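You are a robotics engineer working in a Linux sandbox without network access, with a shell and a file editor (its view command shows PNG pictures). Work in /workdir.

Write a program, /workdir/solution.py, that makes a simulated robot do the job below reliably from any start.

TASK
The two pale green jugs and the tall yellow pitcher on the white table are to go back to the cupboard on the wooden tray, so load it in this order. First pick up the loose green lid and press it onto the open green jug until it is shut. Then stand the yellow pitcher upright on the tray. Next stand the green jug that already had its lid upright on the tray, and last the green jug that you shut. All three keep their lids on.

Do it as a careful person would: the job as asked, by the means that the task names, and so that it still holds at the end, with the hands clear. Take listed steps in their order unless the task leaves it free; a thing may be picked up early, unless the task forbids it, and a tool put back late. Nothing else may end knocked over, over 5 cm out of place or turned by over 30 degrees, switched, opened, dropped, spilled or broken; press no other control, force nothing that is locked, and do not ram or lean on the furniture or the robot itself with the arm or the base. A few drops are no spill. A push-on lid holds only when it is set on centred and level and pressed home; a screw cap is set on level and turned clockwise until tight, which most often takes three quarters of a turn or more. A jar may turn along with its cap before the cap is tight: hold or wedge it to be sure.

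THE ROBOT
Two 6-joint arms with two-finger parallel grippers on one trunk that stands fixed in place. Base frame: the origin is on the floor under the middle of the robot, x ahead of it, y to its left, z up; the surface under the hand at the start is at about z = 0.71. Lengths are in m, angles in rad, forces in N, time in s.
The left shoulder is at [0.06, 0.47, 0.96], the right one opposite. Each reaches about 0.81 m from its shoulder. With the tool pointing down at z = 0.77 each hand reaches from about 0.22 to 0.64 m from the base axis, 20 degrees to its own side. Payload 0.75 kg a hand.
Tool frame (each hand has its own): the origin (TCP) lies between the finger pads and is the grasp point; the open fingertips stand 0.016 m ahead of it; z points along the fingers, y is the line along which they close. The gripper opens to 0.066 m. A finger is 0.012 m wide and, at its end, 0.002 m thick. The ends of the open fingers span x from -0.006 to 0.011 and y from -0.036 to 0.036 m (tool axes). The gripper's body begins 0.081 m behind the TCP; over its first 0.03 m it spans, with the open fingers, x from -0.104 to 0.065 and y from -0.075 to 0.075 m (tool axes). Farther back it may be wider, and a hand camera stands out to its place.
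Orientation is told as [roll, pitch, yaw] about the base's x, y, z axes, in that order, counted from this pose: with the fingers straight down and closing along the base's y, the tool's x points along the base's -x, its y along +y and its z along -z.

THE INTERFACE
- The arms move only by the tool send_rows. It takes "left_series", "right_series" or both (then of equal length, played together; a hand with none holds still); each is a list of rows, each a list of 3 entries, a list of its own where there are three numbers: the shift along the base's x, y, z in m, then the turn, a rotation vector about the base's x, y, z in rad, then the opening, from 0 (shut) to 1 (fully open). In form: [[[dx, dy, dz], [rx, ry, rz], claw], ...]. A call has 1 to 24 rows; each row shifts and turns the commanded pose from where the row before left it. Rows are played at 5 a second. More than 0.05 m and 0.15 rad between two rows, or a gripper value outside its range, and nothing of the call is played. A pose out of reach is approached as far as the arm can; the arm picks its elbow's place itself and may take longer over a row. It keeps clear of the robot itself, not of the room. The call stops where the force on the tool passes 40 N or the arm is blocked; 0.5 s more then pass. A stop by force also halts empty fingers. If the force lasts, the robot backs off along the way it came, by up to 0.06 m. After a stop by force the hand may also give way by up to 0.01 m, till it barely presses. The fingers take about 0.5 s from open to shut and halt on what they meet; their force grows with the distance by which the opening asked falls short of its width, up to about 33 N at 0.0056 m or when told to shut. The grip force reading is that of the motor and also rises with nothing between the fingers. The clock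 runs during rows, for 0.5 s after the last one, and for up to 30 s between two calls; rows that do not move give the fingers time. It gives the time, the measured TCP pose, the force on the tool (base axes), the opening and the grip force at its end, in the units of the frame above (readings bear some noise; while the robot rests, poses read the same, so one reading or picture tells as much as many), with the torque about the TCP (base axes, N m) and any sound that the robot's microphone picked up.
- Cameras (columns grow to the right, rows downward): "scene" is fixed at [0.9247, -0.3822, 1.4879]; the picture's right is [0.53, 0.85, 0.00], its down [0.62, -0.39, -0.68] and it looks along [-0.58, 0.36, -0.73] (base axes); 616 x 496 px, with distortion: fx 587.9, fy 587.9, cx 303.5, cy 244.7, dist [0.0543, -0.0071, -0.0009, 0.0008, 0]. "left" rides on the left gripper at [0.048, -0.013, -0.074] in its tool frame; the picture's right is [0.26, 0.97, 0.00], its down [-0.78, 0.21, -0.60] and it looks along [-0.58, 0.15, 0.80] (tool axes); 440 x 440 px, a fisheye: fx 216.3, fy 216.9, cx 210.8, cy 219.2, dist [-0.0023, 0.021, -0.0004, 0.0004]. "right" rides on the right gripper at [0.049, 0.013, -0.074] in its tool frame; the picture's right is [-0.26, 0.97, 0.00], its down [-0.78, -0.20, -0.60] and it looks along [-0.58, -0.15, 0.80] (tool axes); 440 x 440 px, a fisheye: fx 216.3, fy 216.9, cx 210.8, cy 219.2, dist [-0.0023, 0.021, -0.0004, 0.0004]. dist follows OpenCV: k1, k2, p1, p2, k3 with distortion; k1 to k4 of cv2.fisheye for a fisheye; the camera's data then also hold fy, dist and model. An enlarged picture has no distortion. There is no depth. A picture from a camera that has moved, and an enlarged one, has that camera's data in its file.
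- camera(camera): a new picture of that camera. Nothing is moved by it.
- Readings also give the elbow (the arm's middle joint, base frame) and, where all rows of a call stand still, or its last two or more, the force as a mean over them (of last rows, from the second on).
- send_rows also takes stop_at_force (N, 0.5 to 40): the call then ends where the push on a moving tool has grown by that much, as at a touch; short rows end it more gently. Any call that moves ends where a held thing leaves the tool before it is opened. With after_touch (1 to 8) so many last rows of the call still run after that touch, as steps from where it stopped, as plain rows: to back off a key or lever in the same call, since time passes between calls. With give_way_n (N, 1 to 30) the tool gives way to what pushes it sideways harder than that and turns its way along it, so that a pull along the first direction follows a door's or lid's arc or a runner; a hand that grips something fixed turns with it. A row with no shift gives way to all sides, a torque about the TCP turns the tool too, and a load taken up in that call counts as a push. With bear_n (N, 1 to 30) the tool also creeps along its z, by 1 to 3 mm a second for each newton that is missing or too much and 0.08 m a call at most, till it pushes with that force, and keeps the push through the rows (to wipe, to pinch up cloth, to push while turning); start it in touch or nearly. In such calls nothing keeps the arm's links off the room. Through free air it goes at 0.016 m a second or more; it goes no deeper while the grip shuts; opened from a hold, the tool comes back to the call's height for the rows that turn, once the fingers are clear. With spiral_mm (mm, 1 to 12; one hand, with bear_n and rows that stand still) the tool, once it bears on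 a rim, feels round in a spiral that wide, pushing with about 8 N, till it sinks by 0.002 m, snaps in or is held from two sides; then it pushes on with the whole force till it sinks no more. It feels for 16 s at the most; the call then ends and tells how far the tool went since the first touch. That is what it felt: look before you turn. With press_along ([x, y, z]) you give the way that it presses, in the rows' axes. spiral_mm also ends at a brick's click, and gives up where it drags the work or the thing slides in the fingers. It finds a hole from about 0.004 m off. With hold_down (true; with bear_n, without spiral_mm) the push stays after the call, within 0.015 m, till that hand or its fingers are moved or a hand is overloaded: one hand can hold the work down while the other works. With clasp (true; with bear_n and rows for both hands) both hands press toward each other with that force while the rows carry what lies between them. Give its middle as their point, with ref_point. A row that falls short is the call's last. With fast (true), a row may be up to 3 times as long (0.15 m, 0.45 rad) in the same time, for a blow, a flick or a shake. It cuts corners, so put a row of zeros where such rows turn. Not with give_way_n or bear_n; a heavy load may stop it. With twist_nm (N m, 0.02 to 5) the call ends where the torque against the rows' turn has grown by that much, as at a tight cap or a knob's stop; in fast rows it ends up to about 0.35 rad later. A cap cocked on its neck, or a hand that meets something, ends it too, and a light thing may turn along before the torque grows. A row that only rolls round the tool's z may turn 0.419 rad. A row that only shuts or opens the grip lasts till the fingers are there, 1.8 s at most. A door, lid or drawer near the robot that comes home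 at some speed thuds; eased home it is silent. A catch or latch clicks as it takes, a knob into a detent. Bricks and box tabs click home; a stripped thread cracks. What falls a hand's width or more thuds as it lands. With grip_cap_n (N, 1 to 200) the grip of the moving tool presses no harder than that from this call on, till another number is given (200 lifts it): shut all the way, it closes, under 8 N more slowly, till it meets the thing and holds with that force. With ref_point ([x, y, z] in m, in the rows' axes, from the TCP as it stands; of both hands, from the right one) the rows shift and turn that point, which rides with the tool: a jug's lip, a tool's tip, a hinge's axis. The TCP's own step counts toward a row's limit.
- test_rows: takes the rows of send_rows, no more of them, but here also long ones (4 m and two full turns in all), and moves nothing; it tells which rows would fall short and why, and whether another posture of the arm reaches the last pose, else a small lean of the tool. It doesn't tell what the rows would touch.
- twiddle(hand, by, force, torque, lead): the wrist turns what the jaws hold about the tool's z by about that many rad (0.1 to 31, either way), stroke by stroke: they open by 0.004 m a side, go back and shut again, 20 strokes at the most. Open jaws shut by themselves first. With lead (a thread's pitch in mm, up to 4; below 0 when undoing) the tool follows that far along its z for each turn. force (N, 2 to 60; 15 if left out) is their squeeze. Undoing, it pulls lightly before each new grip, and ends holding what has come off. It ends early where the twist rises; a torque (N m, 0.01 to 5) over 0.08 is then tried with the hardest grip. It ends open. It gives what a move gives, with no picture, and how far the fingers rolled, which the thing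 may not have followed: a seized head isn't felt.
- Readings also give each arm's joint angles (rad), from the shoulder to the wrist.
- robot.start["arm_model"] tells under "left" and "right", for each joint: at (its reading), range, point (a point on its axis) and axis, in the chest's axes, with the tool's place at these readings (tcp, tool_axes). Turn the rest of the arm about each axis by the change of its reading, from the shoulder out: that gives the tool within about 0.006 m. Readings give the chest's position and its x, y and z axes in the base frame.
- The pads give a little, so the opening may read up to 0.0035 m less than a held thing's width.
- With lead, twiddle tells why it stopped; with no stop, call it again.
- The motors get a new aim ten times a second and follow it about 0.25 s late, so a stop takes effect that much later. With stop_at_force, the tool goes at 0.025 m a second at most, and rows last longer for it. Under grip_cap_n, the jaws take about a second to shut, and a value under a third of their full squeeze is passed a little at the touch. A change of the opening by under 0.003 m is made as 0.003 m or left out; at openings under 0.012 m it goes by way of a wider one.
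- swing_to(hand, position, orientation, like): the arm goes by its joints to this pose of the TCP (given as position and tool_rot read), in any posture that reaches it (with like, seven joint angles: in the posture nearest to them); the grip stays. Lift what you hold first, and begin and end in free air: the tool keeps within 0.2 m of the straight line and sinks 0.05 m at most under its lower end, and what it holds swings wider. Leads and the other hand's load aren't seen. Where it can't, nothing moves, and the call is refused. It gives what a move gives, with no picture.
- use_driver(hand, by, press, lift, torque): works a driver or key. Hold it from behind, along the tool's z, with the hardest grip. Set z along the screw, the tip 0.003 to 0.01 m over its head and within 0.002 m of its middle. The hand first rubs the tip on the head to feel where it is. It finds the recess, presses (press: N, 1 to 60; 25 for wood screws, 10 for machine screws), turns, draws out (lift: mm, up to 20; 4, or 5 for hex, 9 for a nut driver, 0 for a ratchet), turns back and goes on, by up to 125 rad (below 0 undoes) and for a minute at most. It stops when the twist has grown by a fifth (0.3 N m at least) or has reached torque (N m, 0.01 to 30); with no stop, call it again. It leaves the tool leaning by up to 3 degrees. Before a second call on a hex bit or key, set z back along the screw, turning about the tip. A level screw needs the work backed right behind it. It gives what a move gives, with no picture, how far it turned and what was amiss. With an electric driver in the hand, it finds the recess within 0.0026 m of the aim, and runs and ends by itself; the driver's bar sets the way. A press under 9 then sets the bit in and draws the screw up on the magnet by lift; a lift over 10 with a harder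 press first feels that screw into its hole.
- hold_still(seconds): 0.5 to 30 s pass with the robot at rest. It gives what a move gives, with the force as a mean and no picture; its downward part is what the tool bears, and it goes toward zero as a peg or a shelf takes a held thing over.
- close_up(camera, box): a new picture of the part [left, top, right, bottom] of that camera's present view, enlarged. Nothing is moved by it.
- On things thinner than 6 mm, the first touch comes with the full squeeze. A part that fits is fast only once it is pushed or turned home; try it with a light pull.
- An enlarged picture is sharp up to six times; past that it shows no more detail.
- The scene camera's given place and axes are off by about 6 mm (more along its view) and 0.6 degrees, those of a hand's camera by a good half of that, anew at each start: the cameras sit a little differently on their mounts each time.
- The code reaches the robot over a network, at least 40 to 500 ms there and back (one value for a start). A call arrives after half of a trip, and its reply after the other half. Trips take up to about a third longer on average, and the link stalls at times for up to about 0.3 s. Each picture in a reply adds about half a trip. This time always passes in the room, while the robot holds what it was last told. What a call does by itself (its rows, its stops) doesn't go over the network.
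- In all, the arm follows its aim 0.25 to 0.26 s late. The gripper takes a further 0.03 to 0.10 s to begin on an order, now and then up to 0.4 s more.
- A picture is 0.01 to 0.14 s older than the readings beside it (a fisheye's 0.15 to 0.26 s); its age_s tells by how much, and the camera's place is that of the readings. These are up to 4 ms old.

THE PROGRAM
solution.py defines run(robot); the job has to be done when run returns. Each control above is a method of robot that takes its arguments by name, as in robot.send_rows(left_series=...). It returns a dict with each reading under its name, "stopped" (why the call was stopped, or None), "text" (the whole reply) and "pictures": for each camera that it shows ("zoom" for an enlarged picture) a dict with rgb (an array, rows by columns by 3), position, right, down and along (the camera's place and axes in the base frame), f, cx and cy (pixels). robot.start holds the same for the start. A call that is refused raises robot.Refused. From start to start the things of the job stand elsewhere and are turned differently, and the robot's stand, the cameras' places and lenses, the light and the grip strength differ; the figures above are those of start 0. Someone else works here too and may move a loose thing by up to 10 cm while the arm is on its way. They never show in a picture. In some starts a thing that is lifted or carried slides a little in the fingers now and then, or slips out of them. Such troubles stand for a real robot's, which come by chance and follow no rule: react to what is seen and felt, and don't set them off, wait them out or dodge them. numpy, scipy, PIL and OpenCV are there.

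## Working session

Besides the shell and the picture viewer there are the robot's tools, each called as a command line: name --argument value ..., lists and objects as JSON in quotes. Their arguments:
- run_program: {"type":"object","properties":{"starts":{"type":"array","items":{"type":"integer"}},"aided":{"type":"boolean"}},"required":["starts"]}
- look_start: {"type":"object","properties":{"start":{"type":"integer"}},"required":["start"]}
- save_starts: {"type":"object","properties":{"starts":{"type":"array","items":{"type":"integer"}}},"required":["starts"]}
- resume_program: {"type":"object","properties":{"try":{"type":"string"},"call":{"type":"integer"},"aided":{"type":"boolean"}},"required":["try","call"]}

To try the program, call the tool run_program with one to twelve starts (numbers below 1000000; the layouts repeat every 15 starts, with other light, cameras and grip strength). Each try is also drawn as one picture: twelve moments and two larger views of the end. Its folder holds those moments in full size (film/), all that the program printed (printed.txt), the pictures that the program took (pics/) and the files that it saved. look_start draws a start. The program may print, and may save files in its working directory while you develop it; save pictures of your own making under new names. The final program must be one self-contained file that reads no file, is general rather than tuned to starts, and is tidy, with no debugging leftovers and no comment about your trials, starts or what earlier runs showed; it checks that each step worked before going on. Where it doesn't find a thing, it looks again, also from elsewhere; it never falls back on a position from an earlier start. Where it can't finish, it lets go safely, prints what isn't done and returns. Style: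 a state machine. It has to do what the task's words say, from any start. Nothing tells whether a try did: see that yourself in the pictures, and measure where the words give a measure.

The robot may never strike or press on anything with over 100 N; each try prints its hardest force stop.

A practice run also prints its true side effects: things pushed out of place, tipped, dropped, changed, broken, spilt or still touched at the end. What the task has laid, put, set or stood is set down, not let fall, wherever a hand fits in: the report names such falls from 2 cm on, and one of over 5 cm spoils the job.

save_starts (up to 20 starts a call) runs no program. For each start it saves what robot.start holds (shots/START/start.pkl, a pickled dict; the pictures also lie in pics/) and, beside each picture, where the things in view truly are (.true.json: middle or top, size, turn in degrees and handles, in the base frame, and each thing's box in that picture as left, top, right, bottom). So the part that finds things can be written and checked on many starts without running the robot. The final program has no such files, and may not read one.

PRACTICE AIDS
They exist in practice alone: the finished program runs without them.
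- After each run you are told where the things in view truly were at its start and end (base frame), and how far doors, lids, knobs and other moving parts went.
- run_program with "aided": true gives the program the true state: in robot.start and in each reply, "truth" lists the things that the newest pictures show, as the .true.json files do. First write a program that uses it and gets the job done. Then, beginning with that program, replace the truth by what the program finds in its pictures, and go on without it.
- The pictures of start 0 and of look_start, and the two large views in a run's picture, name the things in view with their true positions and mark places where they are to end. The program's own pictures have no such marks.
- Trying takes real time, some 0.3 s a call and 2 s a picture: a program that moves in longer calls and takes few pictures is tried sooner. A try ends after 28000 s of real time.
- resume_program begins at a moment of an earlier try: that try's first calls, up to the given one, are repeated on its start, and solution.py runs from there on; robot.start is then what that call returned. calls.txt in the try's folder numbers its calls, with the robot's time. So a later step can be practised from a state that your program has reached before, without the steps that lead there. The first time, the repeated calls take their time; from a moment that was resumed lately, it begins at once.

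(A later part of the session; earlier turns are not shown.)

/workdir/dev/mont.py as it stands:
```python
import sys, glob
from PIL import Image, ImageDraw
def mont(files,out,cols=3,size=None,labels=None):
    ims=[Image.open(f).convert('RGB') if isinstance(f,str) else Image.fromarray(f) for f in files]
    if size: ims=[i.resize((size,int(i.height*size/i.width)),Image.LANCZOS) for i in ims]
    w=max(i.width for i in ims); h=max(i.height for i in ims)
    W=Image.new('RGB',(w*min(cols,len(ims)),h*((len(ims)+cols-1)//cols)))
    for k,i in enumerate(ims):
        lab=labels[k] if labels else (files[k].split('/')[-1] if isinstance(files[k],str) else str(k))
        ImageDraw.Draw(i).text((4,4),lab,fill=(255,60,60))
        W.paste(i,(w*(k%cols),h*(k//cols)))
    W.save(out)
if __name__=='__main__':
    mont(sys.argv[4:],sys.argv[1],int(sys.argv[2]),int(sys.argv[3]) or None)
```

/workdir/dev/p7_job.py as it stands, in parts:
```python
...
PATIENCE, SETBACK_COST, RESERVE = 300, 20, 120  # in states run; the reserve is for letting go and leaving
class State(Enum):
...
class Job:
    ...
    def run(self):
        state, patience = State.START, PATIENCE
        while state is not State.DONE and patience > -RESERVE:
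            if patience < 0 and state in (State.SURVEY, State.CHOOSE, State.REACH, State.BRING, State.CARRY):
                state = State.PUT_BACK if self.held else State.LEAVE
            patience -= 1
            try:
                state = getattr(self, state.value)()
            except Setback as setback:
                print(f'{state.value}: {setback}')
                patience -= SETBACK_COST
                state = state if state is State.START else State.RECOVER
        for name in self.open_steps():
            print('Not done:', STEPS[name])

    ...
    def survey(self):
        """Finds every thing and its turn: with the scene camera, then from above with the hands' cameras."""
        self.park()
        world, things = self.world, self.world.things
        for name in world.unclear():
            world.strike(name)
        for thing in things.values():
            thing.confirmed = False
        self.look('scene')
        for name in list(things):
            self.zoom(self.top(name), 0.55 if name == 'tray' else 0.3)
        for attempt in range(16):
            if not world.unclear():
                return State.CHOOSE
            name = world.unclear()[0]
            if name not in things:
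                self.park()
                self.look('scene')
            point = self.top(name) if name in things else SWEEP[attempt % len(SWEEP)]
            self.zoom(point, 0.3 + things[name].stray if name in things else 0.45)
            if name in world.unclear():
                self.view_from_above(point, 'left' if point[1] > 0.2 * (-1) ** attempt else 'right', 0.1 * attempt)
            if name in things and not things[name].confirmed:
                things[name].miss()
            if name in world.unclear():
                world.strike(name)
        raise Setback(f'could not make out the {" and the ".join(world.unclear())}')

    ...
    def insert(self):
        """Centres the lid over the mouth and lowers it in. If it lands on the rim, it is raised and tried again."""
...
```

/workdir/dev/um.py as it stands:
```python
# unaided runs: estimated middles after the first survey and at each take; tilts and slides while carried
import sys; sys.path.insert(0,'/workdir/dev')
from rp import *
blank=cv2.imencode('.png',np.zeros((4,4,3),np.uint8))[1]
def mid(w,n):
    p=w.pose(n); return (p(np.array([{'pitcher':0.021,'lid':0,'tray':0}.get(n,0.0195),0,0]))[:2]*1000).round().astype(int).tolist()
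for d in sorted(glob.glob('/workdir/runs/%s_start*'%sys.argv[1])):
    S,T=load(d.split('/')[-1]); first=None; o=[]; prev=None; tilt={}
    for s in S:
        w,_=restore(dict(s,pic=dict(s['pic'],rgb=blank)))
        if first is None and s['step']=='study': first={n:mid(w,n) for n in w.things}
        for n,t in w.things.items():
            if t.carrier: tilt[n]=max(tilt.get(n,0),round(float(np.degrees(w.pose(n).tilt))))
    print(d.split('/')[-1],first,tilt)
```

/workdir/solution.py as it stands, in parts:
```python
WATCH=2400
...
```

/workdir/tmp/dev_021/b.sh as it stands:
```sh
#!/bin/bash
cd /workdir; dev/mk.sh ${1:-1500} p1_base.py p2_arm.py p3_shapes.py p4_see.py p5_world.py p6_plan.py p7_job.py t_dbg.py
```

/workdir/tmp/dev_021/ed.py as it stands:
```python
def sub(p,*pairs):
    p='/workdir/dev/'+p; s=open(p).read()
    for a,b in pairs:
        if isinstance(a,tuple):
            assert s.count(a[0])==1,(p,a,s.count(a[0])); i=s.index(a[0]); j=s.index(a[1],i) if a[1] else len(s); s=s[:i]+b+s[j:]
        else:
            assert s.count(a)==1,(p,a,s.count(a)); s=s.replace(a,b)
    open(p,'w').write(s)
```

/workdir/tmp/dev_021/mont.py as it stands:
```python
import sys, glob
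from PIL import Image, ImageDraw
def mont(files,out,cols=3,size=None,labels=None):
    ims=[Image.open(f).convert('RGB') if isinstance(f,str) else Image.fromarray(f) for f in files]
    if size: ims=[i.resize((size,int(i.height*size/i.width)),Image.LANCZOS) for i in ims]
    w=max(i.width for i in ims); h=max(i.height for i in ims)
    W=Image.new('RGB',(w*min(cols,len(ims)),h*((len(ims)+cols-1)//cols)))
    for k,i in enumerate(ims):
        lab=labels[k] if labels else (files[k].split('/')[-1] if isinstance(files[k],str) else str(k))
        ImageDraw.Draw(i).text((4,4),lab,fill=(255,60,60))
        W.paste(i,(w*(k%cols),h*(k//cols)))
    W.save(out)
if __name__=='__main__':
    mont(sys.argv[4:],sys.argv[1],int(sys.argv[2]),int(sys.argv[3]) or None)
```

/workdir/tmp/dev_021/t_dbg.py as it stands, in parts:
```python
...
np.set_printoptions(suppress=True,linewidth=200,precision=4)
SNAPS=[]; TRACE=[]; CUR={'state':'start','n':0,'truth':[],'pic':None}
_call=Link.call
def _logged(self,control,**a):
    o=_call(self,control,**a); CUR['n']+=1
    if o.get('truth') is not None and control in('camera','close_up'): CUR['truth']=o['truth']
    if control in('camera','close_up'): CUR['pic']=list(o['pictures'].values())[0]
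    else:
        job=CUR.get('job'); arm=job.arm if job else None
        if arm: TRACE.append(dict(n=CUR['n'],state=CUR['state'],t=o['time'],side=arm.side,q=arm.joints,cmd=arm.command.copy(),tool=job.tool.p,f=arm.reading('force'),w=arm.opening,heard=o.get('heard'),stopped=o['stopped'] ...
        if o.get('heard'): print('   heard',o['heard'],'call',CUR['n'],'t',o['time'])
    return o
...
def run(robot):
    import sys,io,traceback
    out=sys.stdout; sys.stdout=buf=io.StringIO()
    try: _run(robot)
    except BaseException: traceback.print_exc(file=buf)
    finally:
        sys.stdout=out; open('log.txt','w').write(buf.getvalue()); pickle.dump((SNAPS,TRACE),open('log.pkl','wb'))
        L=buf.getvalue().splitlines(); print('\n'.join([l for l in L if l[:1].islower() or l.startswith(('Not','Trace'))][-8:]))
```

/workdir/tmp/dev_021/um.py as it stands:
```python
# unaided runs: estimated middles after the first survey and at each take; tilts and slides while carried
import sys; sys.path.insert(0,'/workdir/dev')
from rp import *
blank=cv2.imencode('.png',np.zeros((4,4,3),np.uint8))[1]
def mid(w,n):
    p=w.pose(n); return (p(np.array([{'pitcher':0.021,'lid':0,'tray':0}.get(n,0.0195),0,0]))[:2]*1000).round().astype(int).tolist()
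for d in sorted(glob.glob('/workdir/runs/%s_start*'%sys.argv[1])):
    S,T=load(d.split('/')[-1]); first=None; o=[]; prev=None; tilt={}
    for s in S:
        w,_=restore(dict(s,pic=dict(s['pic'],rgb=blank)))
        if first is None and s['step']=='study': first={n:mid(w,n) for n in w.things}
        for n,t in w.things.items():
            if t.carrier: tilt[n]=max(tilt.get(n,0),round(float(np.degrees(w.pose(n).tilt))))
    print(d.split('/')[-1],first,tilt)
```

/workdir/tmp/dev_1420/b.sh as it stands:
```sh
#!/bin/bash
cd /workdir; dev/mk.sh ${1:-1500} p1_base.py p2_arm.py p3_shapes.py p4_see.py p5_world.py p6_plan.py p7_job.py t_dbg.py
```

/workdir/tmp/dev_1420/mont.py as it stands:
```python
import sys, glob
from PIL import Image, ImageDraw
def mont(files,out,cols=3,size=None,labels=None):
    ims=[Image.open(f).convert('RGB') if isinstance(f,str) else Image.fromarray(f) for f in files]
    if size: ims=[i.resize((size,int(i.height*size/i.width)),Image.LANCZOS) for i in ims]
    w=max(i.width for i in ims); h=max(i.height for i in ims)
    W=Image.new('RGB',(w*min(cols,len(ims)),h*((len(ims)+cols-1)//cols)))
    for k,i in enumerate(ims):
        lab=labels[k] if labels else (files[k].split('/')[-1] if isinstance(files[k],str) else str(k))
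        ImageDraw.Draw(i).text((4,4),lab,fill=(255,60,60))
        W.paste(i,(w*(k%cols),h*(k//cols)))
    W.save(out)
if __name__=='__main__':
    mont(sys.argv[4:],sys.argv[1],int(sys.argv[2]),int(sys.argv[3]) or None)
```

View /workdir/tmp/m1.png

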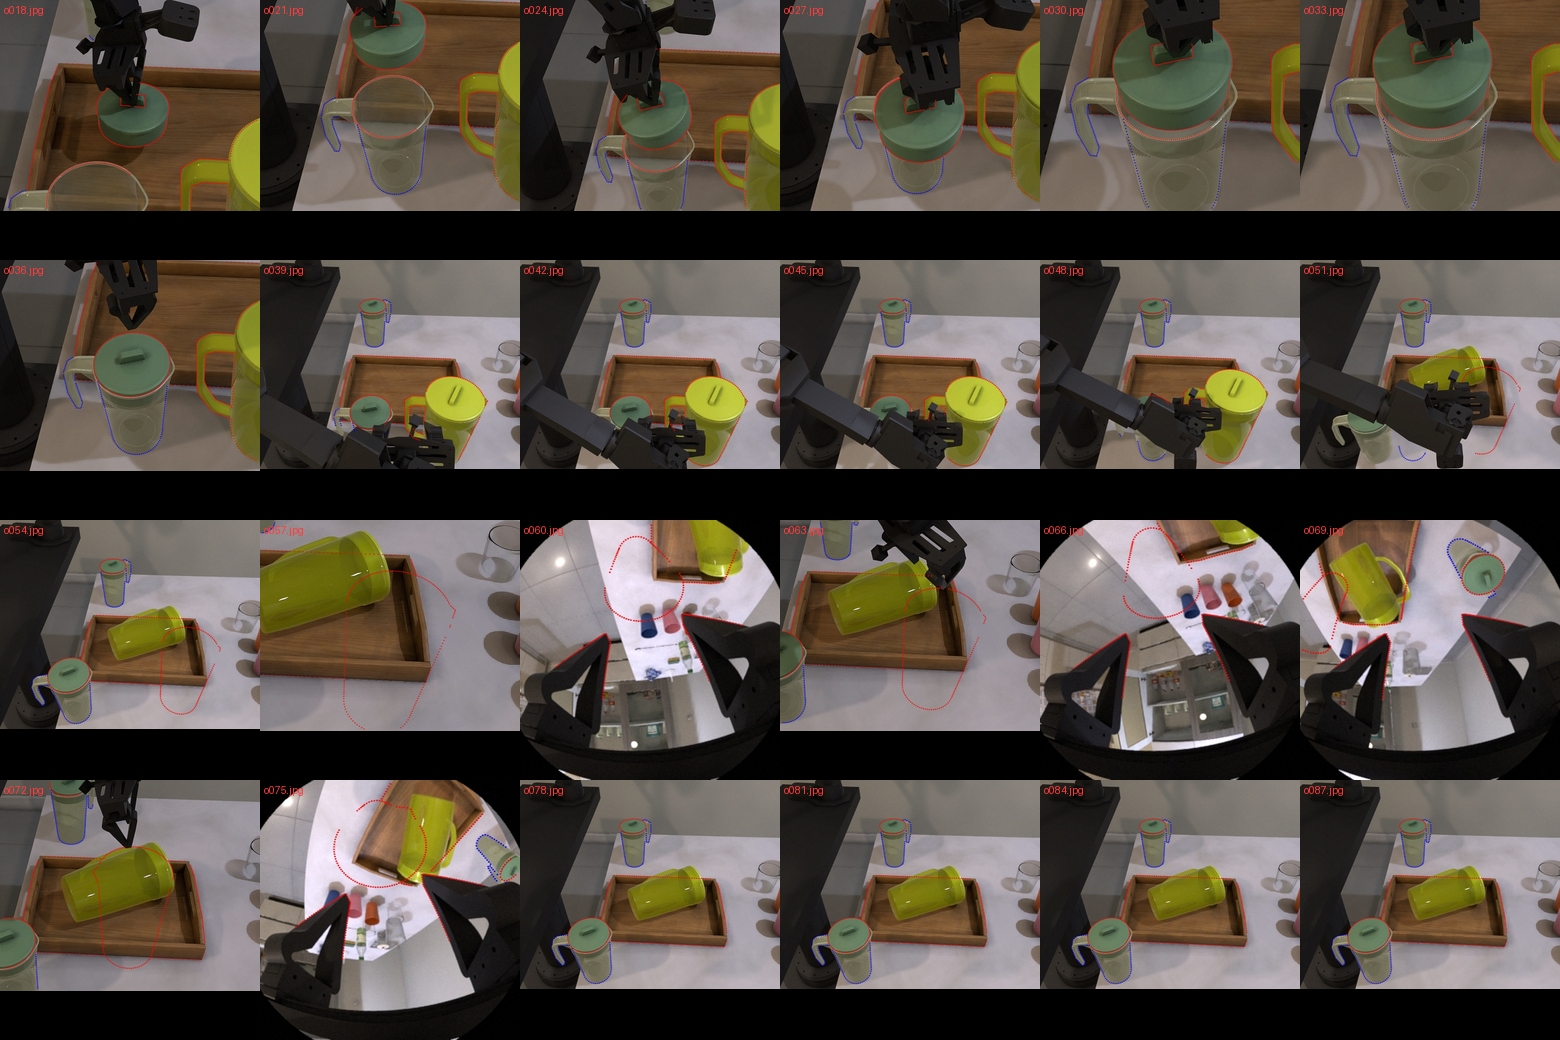

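```bash
cd /workdir; export OMP_NUM_THREADS=1; grep -n "swing_to" runs/022_start3005/calls.txt | head; awk '$1>=150 && $1<=185' runs/022_start3005/calls.txt | tr '\n' ';'; echo; grep -n "swing_to" runs/022_start3006/calls.txt | head; cd runs/022_start3005; python3 /workdir/dev/mont.py /workdir/tmp/m1.png 3 500 o048.jpg o049.jpg o050.jpg o051.jpg o052.jpg o053.jpg
```

```text
4:4 10.8 s swing_to
6:6 15.8 s swing_to
48:48 70.7 s swing_to
141:141 175.0 s swing_to
150 188.9 s camera;151 190.9 s close_up;152 191.9 s close_up;153 192.3 s close_up;154 193.1 s close_up;155 193.6 s close_up;156 198.8 s send_rows;157 198.9 s camera;158 199.6 s close_up;159 202.0 s send_rows;160 202.1 s camera;161 202.9 s close_up;162 206.2 s send_rows;163 206.2 s camera;164 206.9 s close_up;165 209.5 s send_rows;166 209.5 s camera;167 214.2 s send_rows;168 214.2 s camera;169 215.2 s close_up;170 221.1 s send_rows;171 222.4 s send_rows;172 222.5 s camera;173 223.3 s close_up;174 227.3 s send_rows;175 227.3 s camera;176 228.3 s close_up;177 231.5 s send_rows;178 231.5 s camera;179 232.8 s close_up;180 235.1 s send_rows;181 235.2 s camera;182 236.3 s close_up;183 240.8 s send_rows;184 240.9 s camera;185 245.1 s send_rows;
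3:3 9.4 s swing_to
6:6 16.9 s swing_to
40:40 62.9 s swing_to
199:199 282.5 s swing_to
```

View /workdir/tmp/m1.png

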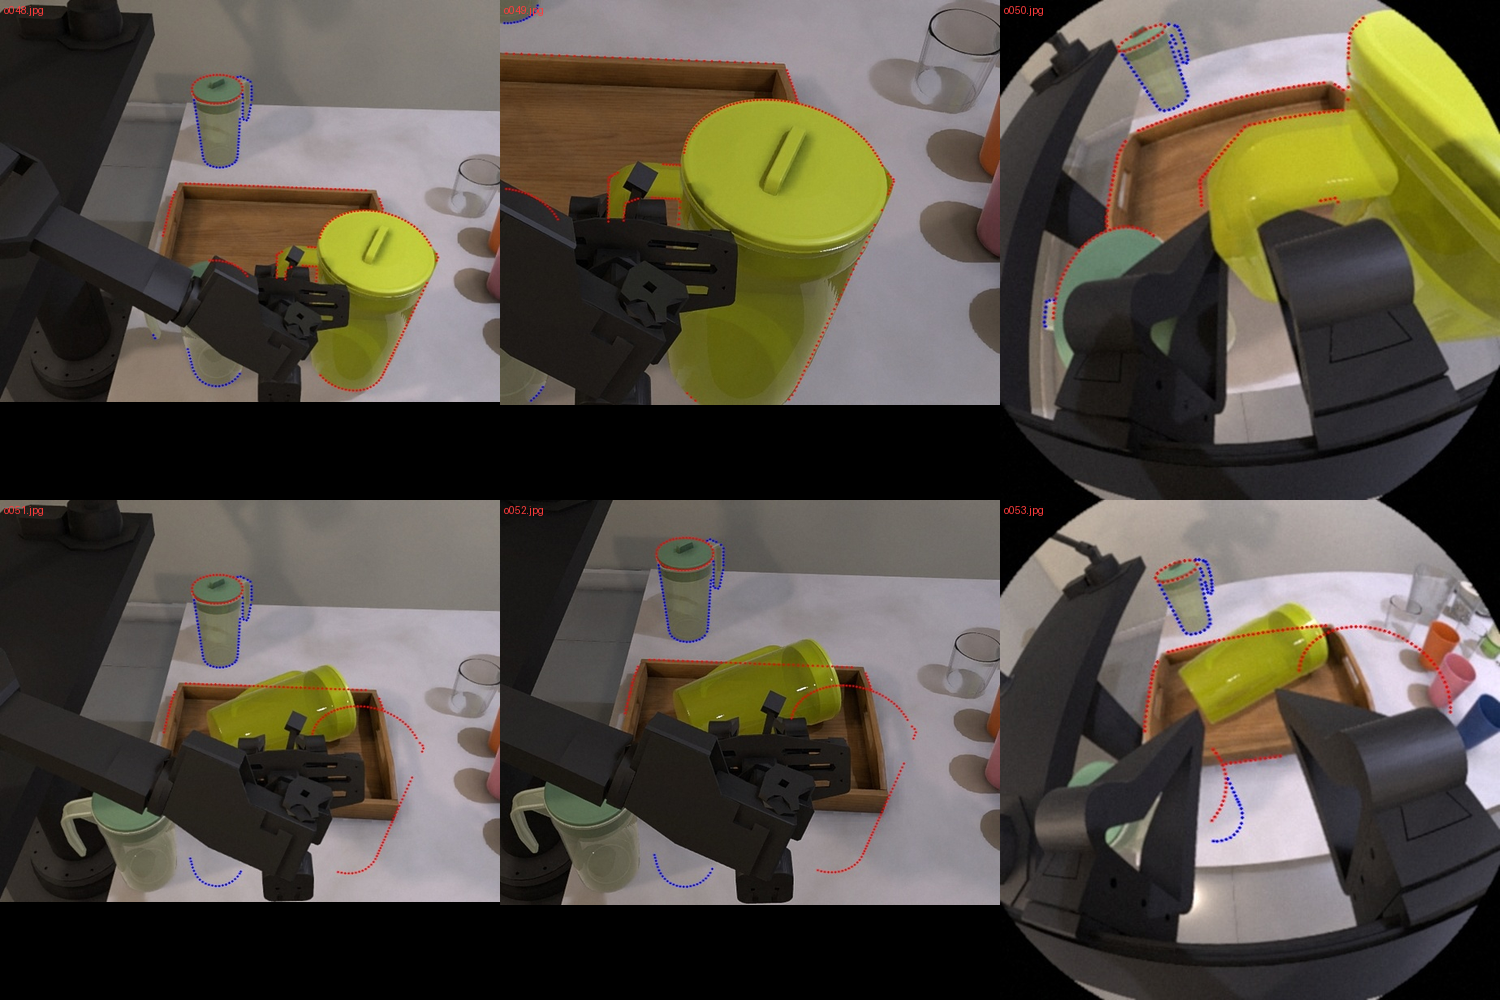

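View /workdir/tmp/m2.png

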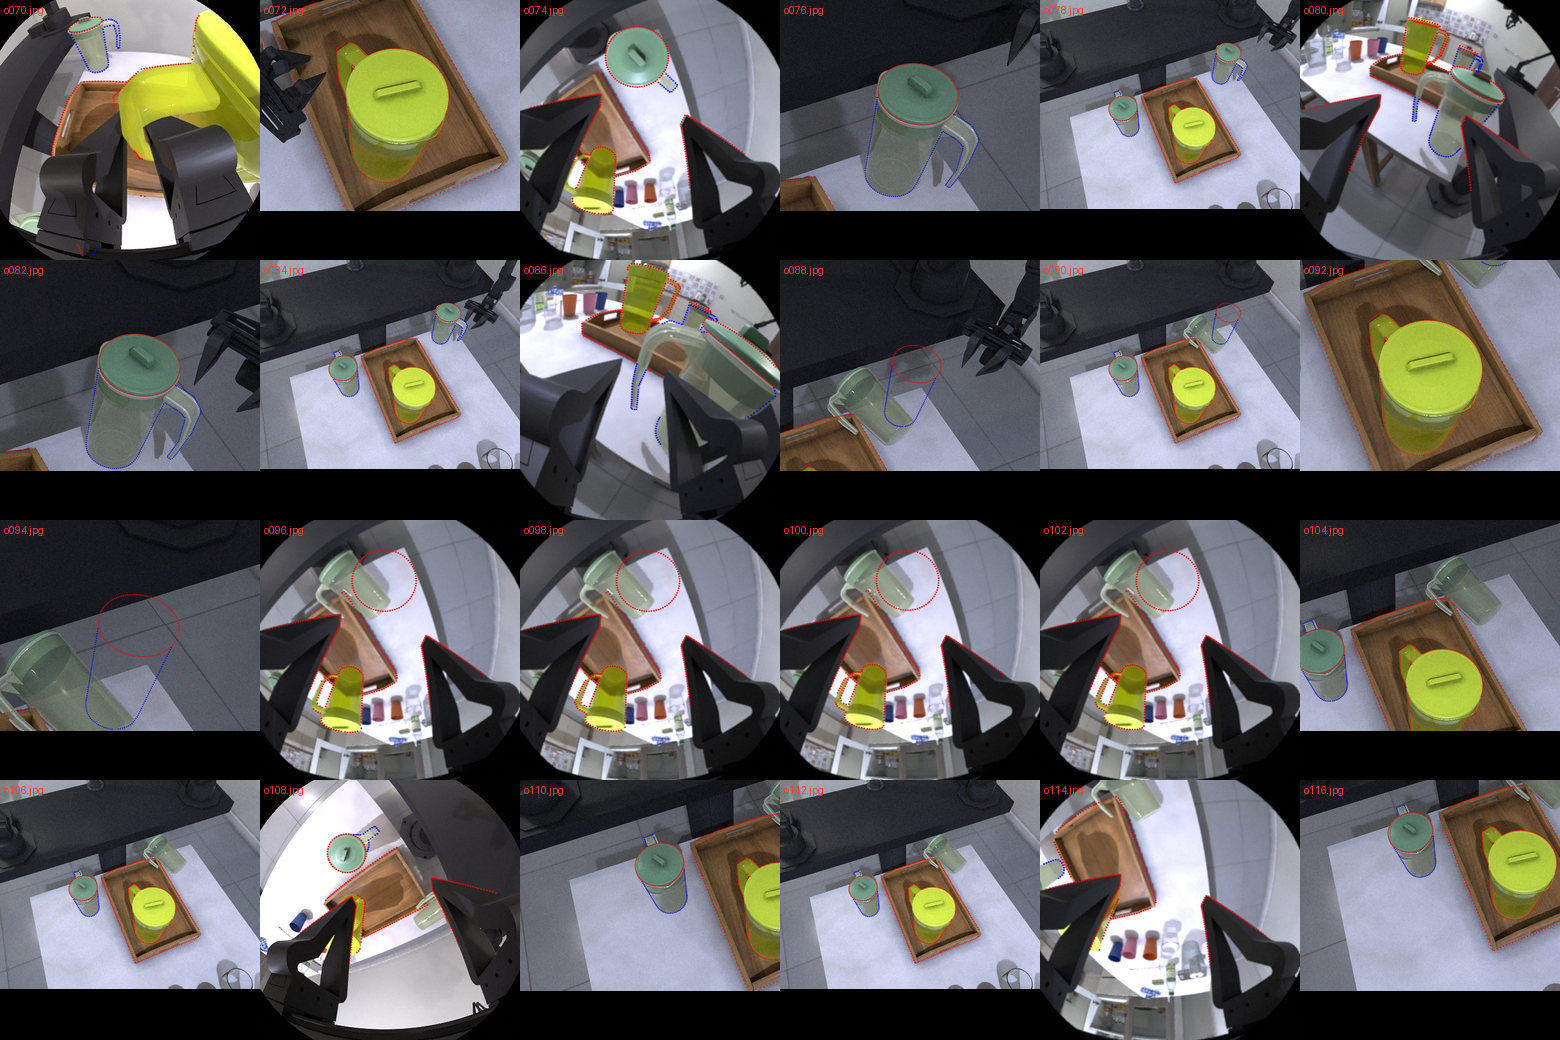

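```bash
cd /workdir; export OMP_NUM_THREADS=1; python3 - <<'E'
import sys; sys.path.insert(0,'dev')
from ed import sub
sub('p7_job.py',
("                patience -= SETBACK_COST\n","                patience -= SETBACK_COST * (5 if state is State.SURVEY else 1)\n"),
("'right', 0.1 * attempt)","'right', 0.2 * attempt)"))
sub('t_dbg.py',
("    out=sys.stdout; sys.stdout=buf=io.StringIO()\n","    out=sys.stdout; sys.stdout=buf=open('log.txt','w',buffering=1)\n"),
("sys.stdout=out; open('log.txt','w').write(buf.getvalue()); pickle.dump","sys.stdout=out; buf.close(); pickle.dump"),
("L=buf.getvalue().splitlines()","L=open('log.txt').read().splitlines()"),
("    o=_call(self,control,**a); CUR['n']+=1\n","    if time.time()-T0>WATCH-30: raise KeyboardInterrupt('practice watchdog')\n    o=_call(self,control,**a); CUR['n']+=1\n"),
("SNAPS=[];","T0=time.time(); SNAPS=[];"))
E
dev/b.sh 900; du -sh runs; df -h /workdir | tail -1
```

```text
built
4.6G	runs
/dev/vda        252G  6.0G   76G   8% /
```

run_program --starts '[51003,62719,73408,84127,95236,106841,217554,328460,439177,540982,651395,762806]'

```text
start 51003: the program ran to its end; ended at 428 s after 244 calls; force stops 0; side effects: none; picture: runs/023_start51003/film.png
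truly, at the start (base frame, m): jug middle [0.431, -0.272, 0.797], turned -90.0 degrees; pitcher middle [0.639, -0.262, 0.826], turned -90.0 degrees; tray top [0.54, -0.042, 0.719], turned 0.0 degrees; jug middle [0.391, 0.214, 0.797], turned -105.0 degrees; jug lid middle [0.41, 0.209, 0.882], turned -105.0 degrees; jug lid middle [0.48, -0.042, 0.745], turned -90.0 degrees; pitcher lid middle [0.66, -0.262, 0.938], turned -90.0 degrees; wooden tray middle [0.54, -0.042, 0.741], turned 0.0 degrees
truly, at the end (base frame, m): jug middle [0.403, -0.107, 0.806], turned -75.0 degrees; pitcher middle [0.641, -0.086, 0.835], turned -75.0 degrees; tray top [0.54, -0.042, 0.719], turned 0.0 degrees; jug middle [0.499, 0.024, 0.806], turned -103.0 degrees

start 62719: the program ran to its end; ended at 388 s after 239 calls; force stops 0; side effects: none; picture: runs/023_start62719/film.png
truly, at the start (base frame, m): jug middle [0.43, -0.328, 0.797], turned -90.0 degrees; pitcher middle [0.639, -0.318, 0.826], turned -90.0 degrees; tray top [0.54, -0.098, 0.719], turned 0.0 degrees; jug middle [0.402, 0.233, 0.797], turned -67.0 degrees; pitcher lid middle [0.66, -0.318, 0.938], turned -90.0 degrees; jug lid middle [0.42, 0.241, 0.882], turned -67.0 degrees; jug lid middle [0.48, -0.098, 0.745], turned -90.0 degrees; wooden tray middle [0.54, -0.098, 0.741], turned 0.0 degrees
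truly, at the end (base frame, m): jug middle [0.404, -0.164, 0.806], turned -74.0 degrees; pitcher middle [0.642, -0.14, 0.835], turned -76.0 degrees; tray top [0.54, -0.098, 0.719], turned 0.0 degrees; jug middle [0.523, -0.04, 0.806], turned -82.0 degrees

start 73408: the program ran to its end; ended at 439 s after 250 calls; force stops 0; side effects: none; picture: runs/023_start73408/film.png
truly, at the start (base frame, m): jug middle [0.43, -0.298, 0.797], turned -90.0 degrees; pitcher middle [0.639, -0.288, 0.826], turned -90.0 degrees; tray top [0.54, -0.068, 0.719], turned 0.0 degrees; jug middle [0.394, 0.232, 0.797], turned -127.0 degrees; jug lid middle [0.409, 0.22, 0.882], turned -127.0 degrees; pitcher lid middle [0.66, -0.288, 0.938], turned -90.0 degrees; jug lid middle [0.48, -0.068, 0.745], turned -90.0 degrees; wooden tray middle [0.54, -0.068, 0.741], turned 0.0 degrees
truly, at the end (base frame, m): jug middle [0.405, -0.137, 0.806], turned -60.0 degrees; pitcher middle [0.64, -0.109, 0.835], turned -79.0 degrees; tray top [0.54, -0.068, 0.719], turned 0.0 degrees; jug middle [0.504, 0.003, 0.806], turned -109.0 degrees

start 84127: the program ran to its end; ended at 385 s after 251 calls; force stops 0; side effects: none; picture: runs/023_start84127/film.png
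truly, at the start (base frame, m): jug middle [0.302, -0.095, 0.797], turned -135.0 degrees; pitcher middle [0.456, -0.235, 0.826], turned -135.0 degrees; tray top [0.542, -0.01, 0.719], turned -45.0 degrees; jug middle [0.611, 0.333, 0.797], turned 129.0 degrees; pitcher lid middle [0.471, -0.25, 0.938], turned -135.0 degrees; jug lid middle [0.499, 0.033, 0.745], turned -135.0 degrees; jug lid middle [0.596, 0.32, 0.882], turned 129.0 degrees; wooden tray middle [0.542, -0.01, 0.741], turned -45.0 degrees
truly, at the end (base frame, m): jug middle [0.404, 0.043, 0.806], turned -127.0 degrees; pitcher middle [0.564, -0.113, 0.835], turned -75.0 degrees; tray top [0.542, -0.01, 0.719], turned -45.0 degrees; jug middle [0.581, 0.058, 0.806], turned 128.0 degrees

start 95236: the program ran to its end; ended at 364 s after 250 calls; force stops 0; side effects: none; picture: runs/023_start95236/film.png
truly, at the start (base frame, m): jug middle [0.43, -0.374, 0.797], turned -90.0 degrees; pitcher middle [0.639, -0.364, 0.826], turned -90.0 degrees; tray top [0.54, -0.144, 0.719], turned 0.0 degrees; jug middle [0.402, 0.113, 0.797], turned 146.0 degrees; jug lid middle [0.391, 0.097, 0.882], turned 146.0 degrees; jug lid middle [0.48, -0.144, 0.745], turned -90.0 degrees; pitcher lid middle [0.66, -0.364, 0.938], turned -90.0 degrees; wooden tray middle [0.54, -0.144, 0.741], turned 0.0 degrees
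truly, at the end (base frame, m): jug middle [0.406, -0.212, 0.806], turned -60.0 degrees; pitcher middle [0.627, -0.197, 0.835], turned -50.0 degrees; tray top [0.54, -0.144, 0.719], turned 0.0 degrees; jug middle [0.524, -0.063, 0.806], turned 166.0 degrees

start 106841: the program ran to its end; ended at 415 s after 251 calls; force stops 0; side effects: none; picture: runs/023_start106841/film.png
truly, at the start (base frame, m): jug middle [0.296, -0.101, 0.797], turned -135.0 degrees; pitcher middle [0.45, -0.241, 0.826], turned -135.0 degrees; tray top [0.536, -0.016, 0.719], turned -45.0 degrees; jug middle [0.692, 0.332, 0.797], turned 111.0 degrees; pitcher lid middle [0.465, -0.256, 0.938], turned -135.0 degrees; jug lid middle [0.494, 0.027, 0.745], turned -135.0 degrees
truly, at the end (base frame, m): jug middle [0.397, 0.039, 0.806], turned -126.0 degrees; pitcher middle [0.562, -0.113, 0.835], turned -74.0 degrees; tray top [0.536, -0.016, 0.719], turned -45.0 degrees; jug middle [0.585, 0.041, 0.806], turned 88.0 degrees

start 217554: the program ran to its end; ended at 364 s after 250 calls; force stops 0; side effects: none; picture: runs/023_start217554/film.png
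truly, at the start (base frame, m): jug middle [0.431, -0.394, 0.797], turned -90.0 degrees; pitcher middle [0.639, -0.384, 0.826], turned -90.0 degrees; tray top [0.54, -0.164, 0.719], turned 0.0 degrees; jug middle [0.393, 0.135, 0.797], turned -132.0 degrees; jug lid middle [0.407, 0.122, 0.882], turned -132.0 degrees; jug lid middle [0.48, -0.164, 0.745], turned -90.0 degrees; pitcher lid middle [0.66, -0.384, 0.938], turned -90.0 degrees; wooden tray middle [0.54, -0.164, 0.741], turned 0.0 degrees
truly, at the end (base frame, m): jug middle [0.407, -0.23, 0.806], turned -60.0 degrees; pitcher middle [0.644, -0.185, 0.835], turned -77.0 degrees; tray top [0.54, -0.164, 0.719], turned 0.0 degrees; jug middle [0.502, -0.105, 0.806], turned -81.0 degrees; jug lid middle [0.424, -0.22, 0.891], turned -46.0 degrees

start 328460: the program ran to its end; ended at 419 s after 258 calls; force stops 0; side effects: none; picture: runs/023_start328460/film.png
truly, at the start (base frame, m): jug middle [0.43, -0.39, 0.797], turned -90.0 degrees; pitcher middle [0.639, -0.38, 0.826], turned -90.0 degrees; tray top [0.54, -0.16, 0.719], turned 0.0 degrees; jug middle [0.422, 0.142, 0.797], turned 143.0 degrees; jug lid middle [0.41, 0.127, 0.882], turned 143.0 degrees; jug lid middle [0.48, -0.16, 0.745], turned -90.0 degrees; pitcher lid middle [0.66, -0.38, 0.938], turned -90.0 degrees; wooden tray middle [0.54, -0.16, 0.741], turned 0.0 degrees
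truly, at the end (base frame, m): jug middle [0.408, -0.227, 0.806], turned -62.0 degrees; pitcher middle [0.646, -0.201, 0.835], turned -76.0 degrees; tray top [0.54, -0.16, 0.719], turned 0.0 degrees; jug middle [0.528, -0.083, 0.806], turned 159.0 degrees; jug lid middle [0.425, -0.217, 0.891], turned -48.0 degrees

start 439177: the program ran to its end; ended at 482 s after 329 calls; force stops 0; side effects: none; picture: runs/023_start439177/film.png
truly, at the start (base frame, m): jug middle [0.302, -0.095, 0.797], turned -135.0 degrees; pitcher middle [0.456, -0.235, 0.826], turned -135.0 degrees; tray top [0.542, -0.01, 0.719], turned -45.0 degrees; jug middle [0.611, 0.333, 0.797], turned 129.0 degrees; pitcher lid middle [0.471, -0.25, 0.938], turned -135.0 degrees; jug lid middle [0.596, 0.32, 0.882], turned 129.0 degrees; jug lid middle [0.499, 0.033, 0.745], turned -135.0 degrees; wooden tray middle [0.542, -0.01, 0.741], turned -45.0 degrees
truly, at the end (base frame, m): jug middle [0.402, 0.041, 0.806], turned -122.0 degrees; pitcher middle [0.564, -0.114, 0.835], turned -76.0 degrees; tray top [0.542, -0.01, 0.719], turned -45.0 degrees; jug middle [0.588, 0.059, 0.806], turned 120.0 degrees

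start 540982: the program ran to its end; ended at 426 s after 246 calls; force stops 0; side effects: none; picture: runs/023_start540982/film.png
truly, at the start (base frame, m): jug middle [0.302, -0.095, 0.797], turned -135.0 degrees; pitcher middle [0.456, -0.235, 0.826], turned -135.0 degrees; tray top [0.542, -0.01, 0.719], turned -45.0 degrees; jug middle [0.611, 0.333, 0.797], turned 129.0 degrees; pitcher lid middle [0.471, -0.25, 0.938], turned -135.0 degrees; jug lid middle [0.596, 0.32, 0.882], turned 129.0 degrees; jug lid middle [0.499, 0.033, 0.745], turned -135.0 degrees; wooden tray middle [0.542, -0.01, 0.741], turned -45.0 degrees
truly, at the end (base frame, m): jug middle [0.405, 0.046, 0.806], turned -127.0 degrees; pitcher middle [0.566, -0.111, 0.835], turned -77.0 degrees; tray top [0.542, -0.01, 0.719], turned -45.0 degrees; jug middle [0.582, 0.062, 0.806], turned 127.0 degrees

start 651395: the program ran to its end; ended at 519 s after 264 calls; force stops 0; side effects: none; picture: runs/023_start651395/film.png
truly, at the start (base frame, m): jug middle [0.43, -0.39, 0.797], turned -90.0 degrees; pitcher middle [0.639, -0.38, 0.826], turned -90.0 degrees; tray top [0.54, -0.16, 0.719], turned 0.0 degrees; jug middle [0.422, 0.142, 0.797], turned 143.0 degrees; jug lid middle [0.41, 0.127, 0.882], turned 143.0 degrees; jug lid middle [0.48, -0.16, 0.745], turned -90.0 degrees; pitcher lid middle [0.66, -0.38, 0.938], turned -90.0 degrees; wooden tray middle [0.54, -0.16, 0.741], turned 0.0 degrees
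truly, at the end (base frame, m): jug middle [0.406, -0.222, 0.806], turned -75.0 degrees; pitcher middle [0.641, -0.204, 0.835], turned -77.0 degrees; tray top [0.54, -0.16, 0.719], turned 0.0 degrees; jug middle [0.526, -0.08, 0.806], turned 157.0 degrees; jug lid middle [0.425, -0.217, 0.891], turned -61.0 degrees

start 762806: the program ran to its end; ended at 382 s after 252 calls; force stops 0; side effects: none; picture: runs/023_start762806/film.png
truly, at the start (base frame, m): jug middle [0.296, -0.101, 0.797], turned -135.0 degrees; pitcher middle [0.45, -0.241, 0.826], turned -135.0 degrees; tray top [0.536, -0.016, 0.719], turned -45.0 degrees; jug middle [0.692, 0.332, 0.797], turned 111.0 degrees; pitcher lid middle [0.465, -0.256, 0.938], turned -135.0 degrees; jug lid middle [0.494, 0.027, 0.745], turned -135.0 degrees; wooden tray middle [0.536, -0.016, 0.741], turned -45.0 degrees
truly, at the end (base frame, m): jug middle [0.397, 0.041, 0.806], turned -134.0 degrees; pitcher middle [0.564, -0.118, 0.835], turned -75.0 degrees; tray top [0.536, -0.016, 0.719], turned -45.0 degrees; jug middle [0.586, 0.045, 0.806], turned 88.0 degrees
```

```bash
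cd /workdir; cat > dev/st.sh <<'E'
#!/bin/bash
# state sequences that differ from the plain one
N="STA SUR CHO STU REA TAK LIF BRI INS PRE REL CHO STU REA TAK LIF CAR LOW REL CHO STU REA TAK LIF CAR LOW REL CHO STU REA TAK LIF CAR LOW REL CHO SUR CHO LEA "
for d in /workdir/runs/$1_start*; do q="$(grep '^[A-Z]' $d/log.txt | awk '{printf "%s ", substr($1,1,3)}')"; [ "$q" == "$N" ] && q=plain
echo "${d##*start}: $(grep -c '^  o' $d/log.txt) pics, snap $(grep -c snap $d/log.txt), $(grep descend $d/log.txt | awk '{printf "%s/%s ",$3,$5}') $q $(grep '^[a-z]' $d/log.txt | tr '\n' ';')"; done
E
chmod +x dev/st.sh; dev/st.sh 023; export OMP_NUM_THREADS=1; python3 dev/um.py 023 | sed 's/{.pitcher.: \[.*\]} //'
```

```text
106841: 100 pics, snap 1, 25.8/5.7 -2.4/17.2 1.5/8.7 2.1/8.0  plain 
217554: 100 pics, snap 1, 25.2/4.2 2.8/6.7 -0.5/11.2 2.1/8.2  plain 
328460: 103 pics, snap 1, 25.1/1.3 1.1/8.5 1.1/8.0 2.9/7.4  plain 
439177: 112 pics, snap 1, 3.3/20.5 5.3/22.2 4.5/22.0 22.4/20.3 1.0/6.7 0.7/8.1 3.9/8.3  plain 
51003: 101 pics, snap 1, 25.8/2.9 2.2/7.9 -0.6/6.1 2.8/9.0  plain 
540982: 100 pics, snap 1, 25.2/1.5 -0.7/8.5 -0.8/7.3 3.3/6.7  plain 
62719: 100 pics, snap 1, 24.8/1.4 1.5/8.6 1.1/11.6 2.5/8.1  plain 
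651395: 112 pics, snap 1, 25.2/3.7 1.8/8.8 -0.1/4.8 1.8/7.4  STA SUR CHO STU REA TAK LIF BRI INS PRE REL CHO STU REA TAK LIF CAR LOW REL CHO STU REA REA SUR CHO STU REA TAK LIF CAR LOW REL CHO STU REA TAK LIF CAR LOW REL CHO SUR CHO LEA  
73408: 100 pics, snap 1, 25.4/1.6 1.6/8.7 -1.7/10.3 3.1/8.0  plain 
762806: 104 pics, snap 1, 26.5/-8.9 -0.8/9.1 -0.6/10.5 0.4/6.6  plain 
84127: 100 pics, snap 1, 25.5/-7.7 -0.5/8.0 0.6/8.3 1.5/8.5  plain 
95236: 100 pics, snap 1, 25.4/-0.8 2.4/7.5 -0.4/7.8 2.4/7.3  plain 
023_start106841 {'lid': 1, 'pitcher': 1, 'lidded jug': 2, 'open jug': 1}
023_start217554 {'lid': 2, 'pitcher': 4, 'lidded jug': 1, 'open jug': 1}
023_start328460 {'lid': 2, 'pitcher': 3, 'lidded jug': 1, 'open jug': 1}
023_start439177 {'lid': 4, 'pitcher': 2, 'lidded jug': 2, 'open jug': 1}
023_start51003 {'lid': 3, 'pitcher': 1, 'lidded jug': 1, 'open jug': 1}
023_start540982 {'lid': 3, 'pitcher': 1, 'lidded jug': 1, 'open jug': 2}
023_start62719 {'lid': 3, 'pitcher': 2, 'lidded jug': 4, 'open jug': 1}
023_start651395 {'lid': 2, 'pitcher': 3, 'lidded jug': 1, 'open jug': 1}
023_start73408 {'lid': 2, 'pitcher': 3, 'lidded jug': 2, 'open jug': 1}
023_start762806 {'lid': 2, 'pitcher': 2, 'lidded jug': 1, 'open jug': 2}
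023_start84127 {'lid': 1, 'pitcher': 1, 'lidded jug': 6, 'open jug': 6}
023_start95236 {'lid': 2, 'pitcher': 2, 'lidded jug': 1, 'open jug': 2}
```

```bash
cd /workdir; export OMP_NUM_THREADS=1; sed -n '/^BRING/,/^RELEASE/p' runs/023_start439177/log.txt | head -48 | cut -c1-100; echo; sed -n '/^STUDY lidded/,/^TAKE lidded/p' runs/023_start651395/log.txt | cut -c1-100; cd runs/023_start439177; python3 /workdir/dev/mont.py /workdir/tmp/m1.png 3 520 $(sed -n '/^INSERT/,/^PRESS/p' log.txt | grep '^  o' | awk '{print $1".jpg"}' | sed -n '2,3p;5,6p;14,15p')
```

```text
BRING lid call 45 t 75 w 0.0092
  o023 scene 1.4s +P +L +O +J +T
  o024 scene 0.5s +P +L +O -J -T
  o025 left 0.6s -P +L +O -J +T
INSERT lid call 49 t 83 w 0.0092
  o026 scene 0.6s +P +L +O +J +T
  o027 scene 0.5s +P +L +O -J -T
  o028 left 0.5s -P +L +O -J +T
   descend below 3.3 strain 20.5
  o029 scene 1.5s +P +L +O +J +T
  o030 scene 0.6s +P +L +O -J -T
  o031 left 0.5s -P +L +O -J +T
   descend below 5.3 strain 22.2
  o032 scene 0.6s +P +L +O +J +T
  o033 scene 0.5s +P +L +O -J -T
  o034 left 0.4s -P +L +O -J +T
   descend below 4.5 strain 22.0
  o035 scene 0.6s +P +L +O +J +T
  o036 scene 0.5s +P +L +O -J -T
  o037 left 0.5s -P +L +O -J +T
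   descend below 22.4 strain 20.3
PRESS lid call 148 t 183 w 0.0092
   heard snap call 152 t 186.1
RELEASE open jug call 153 t 187 w 0.0092

STUDY lidded jug call 127 t 227 w 0.0339
   grasp left 1 lean 80 U skew -11 handle v -0.2
  o051 left 1.1s +P +T +J -O
REACH lidded jug call 132 t 249 w 0.0660
   grasp left 1 lean 80 U skew -11 handle v -0.2
  o052 scene 1.1s +P +T +J +O
  o053 scene 0.9s -P -T +J -O
  o054 left 2.0s +P +T +J -O
  o055 scene 0.9s +P +T +J +O
  o056 scene 0.9s -P -T +J -O
  o057 left 2.0s +P +T +J -O
REACH lidded jug call 142 t 271 w 0.0660
SURVEY lidded jug call 142 t 271 w 0.0660
  o058 scene 1.0s +P +T +J +O
  o059 scene 0.3s +P -T -J -O
  o060 scene 0.4s +P +T -J +O
  o061 scene 0.9s -P -T +J -O
  o062 scene 0.3s +P -T -J +O
CHOOSE lidded jug call 149 t 283 
STUDY lidded jug call 149 t 283 
   grasp left 1 lean 80 U skew -11 handle v -0.2
  o063 left 1.3s +P +T +J -O
REACH lidded jug call 151 t 296 w 0.0660
   grasp left -1 lean 80 d skew 0 handle v -0.7
  o064 scene 1.0s +P +T +J +O
  o065 scene 0.8s -P -T +J -O
  o066 left 1.0s -P +T -J -O
  o067 scene 0.9s +P +T +J +O
  o068 scene 0.8s -P -T +J -O
  o069 left 1.5s -P -T +J -O
TAKE lidded jug call 161 t 316 w 0.0660
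```

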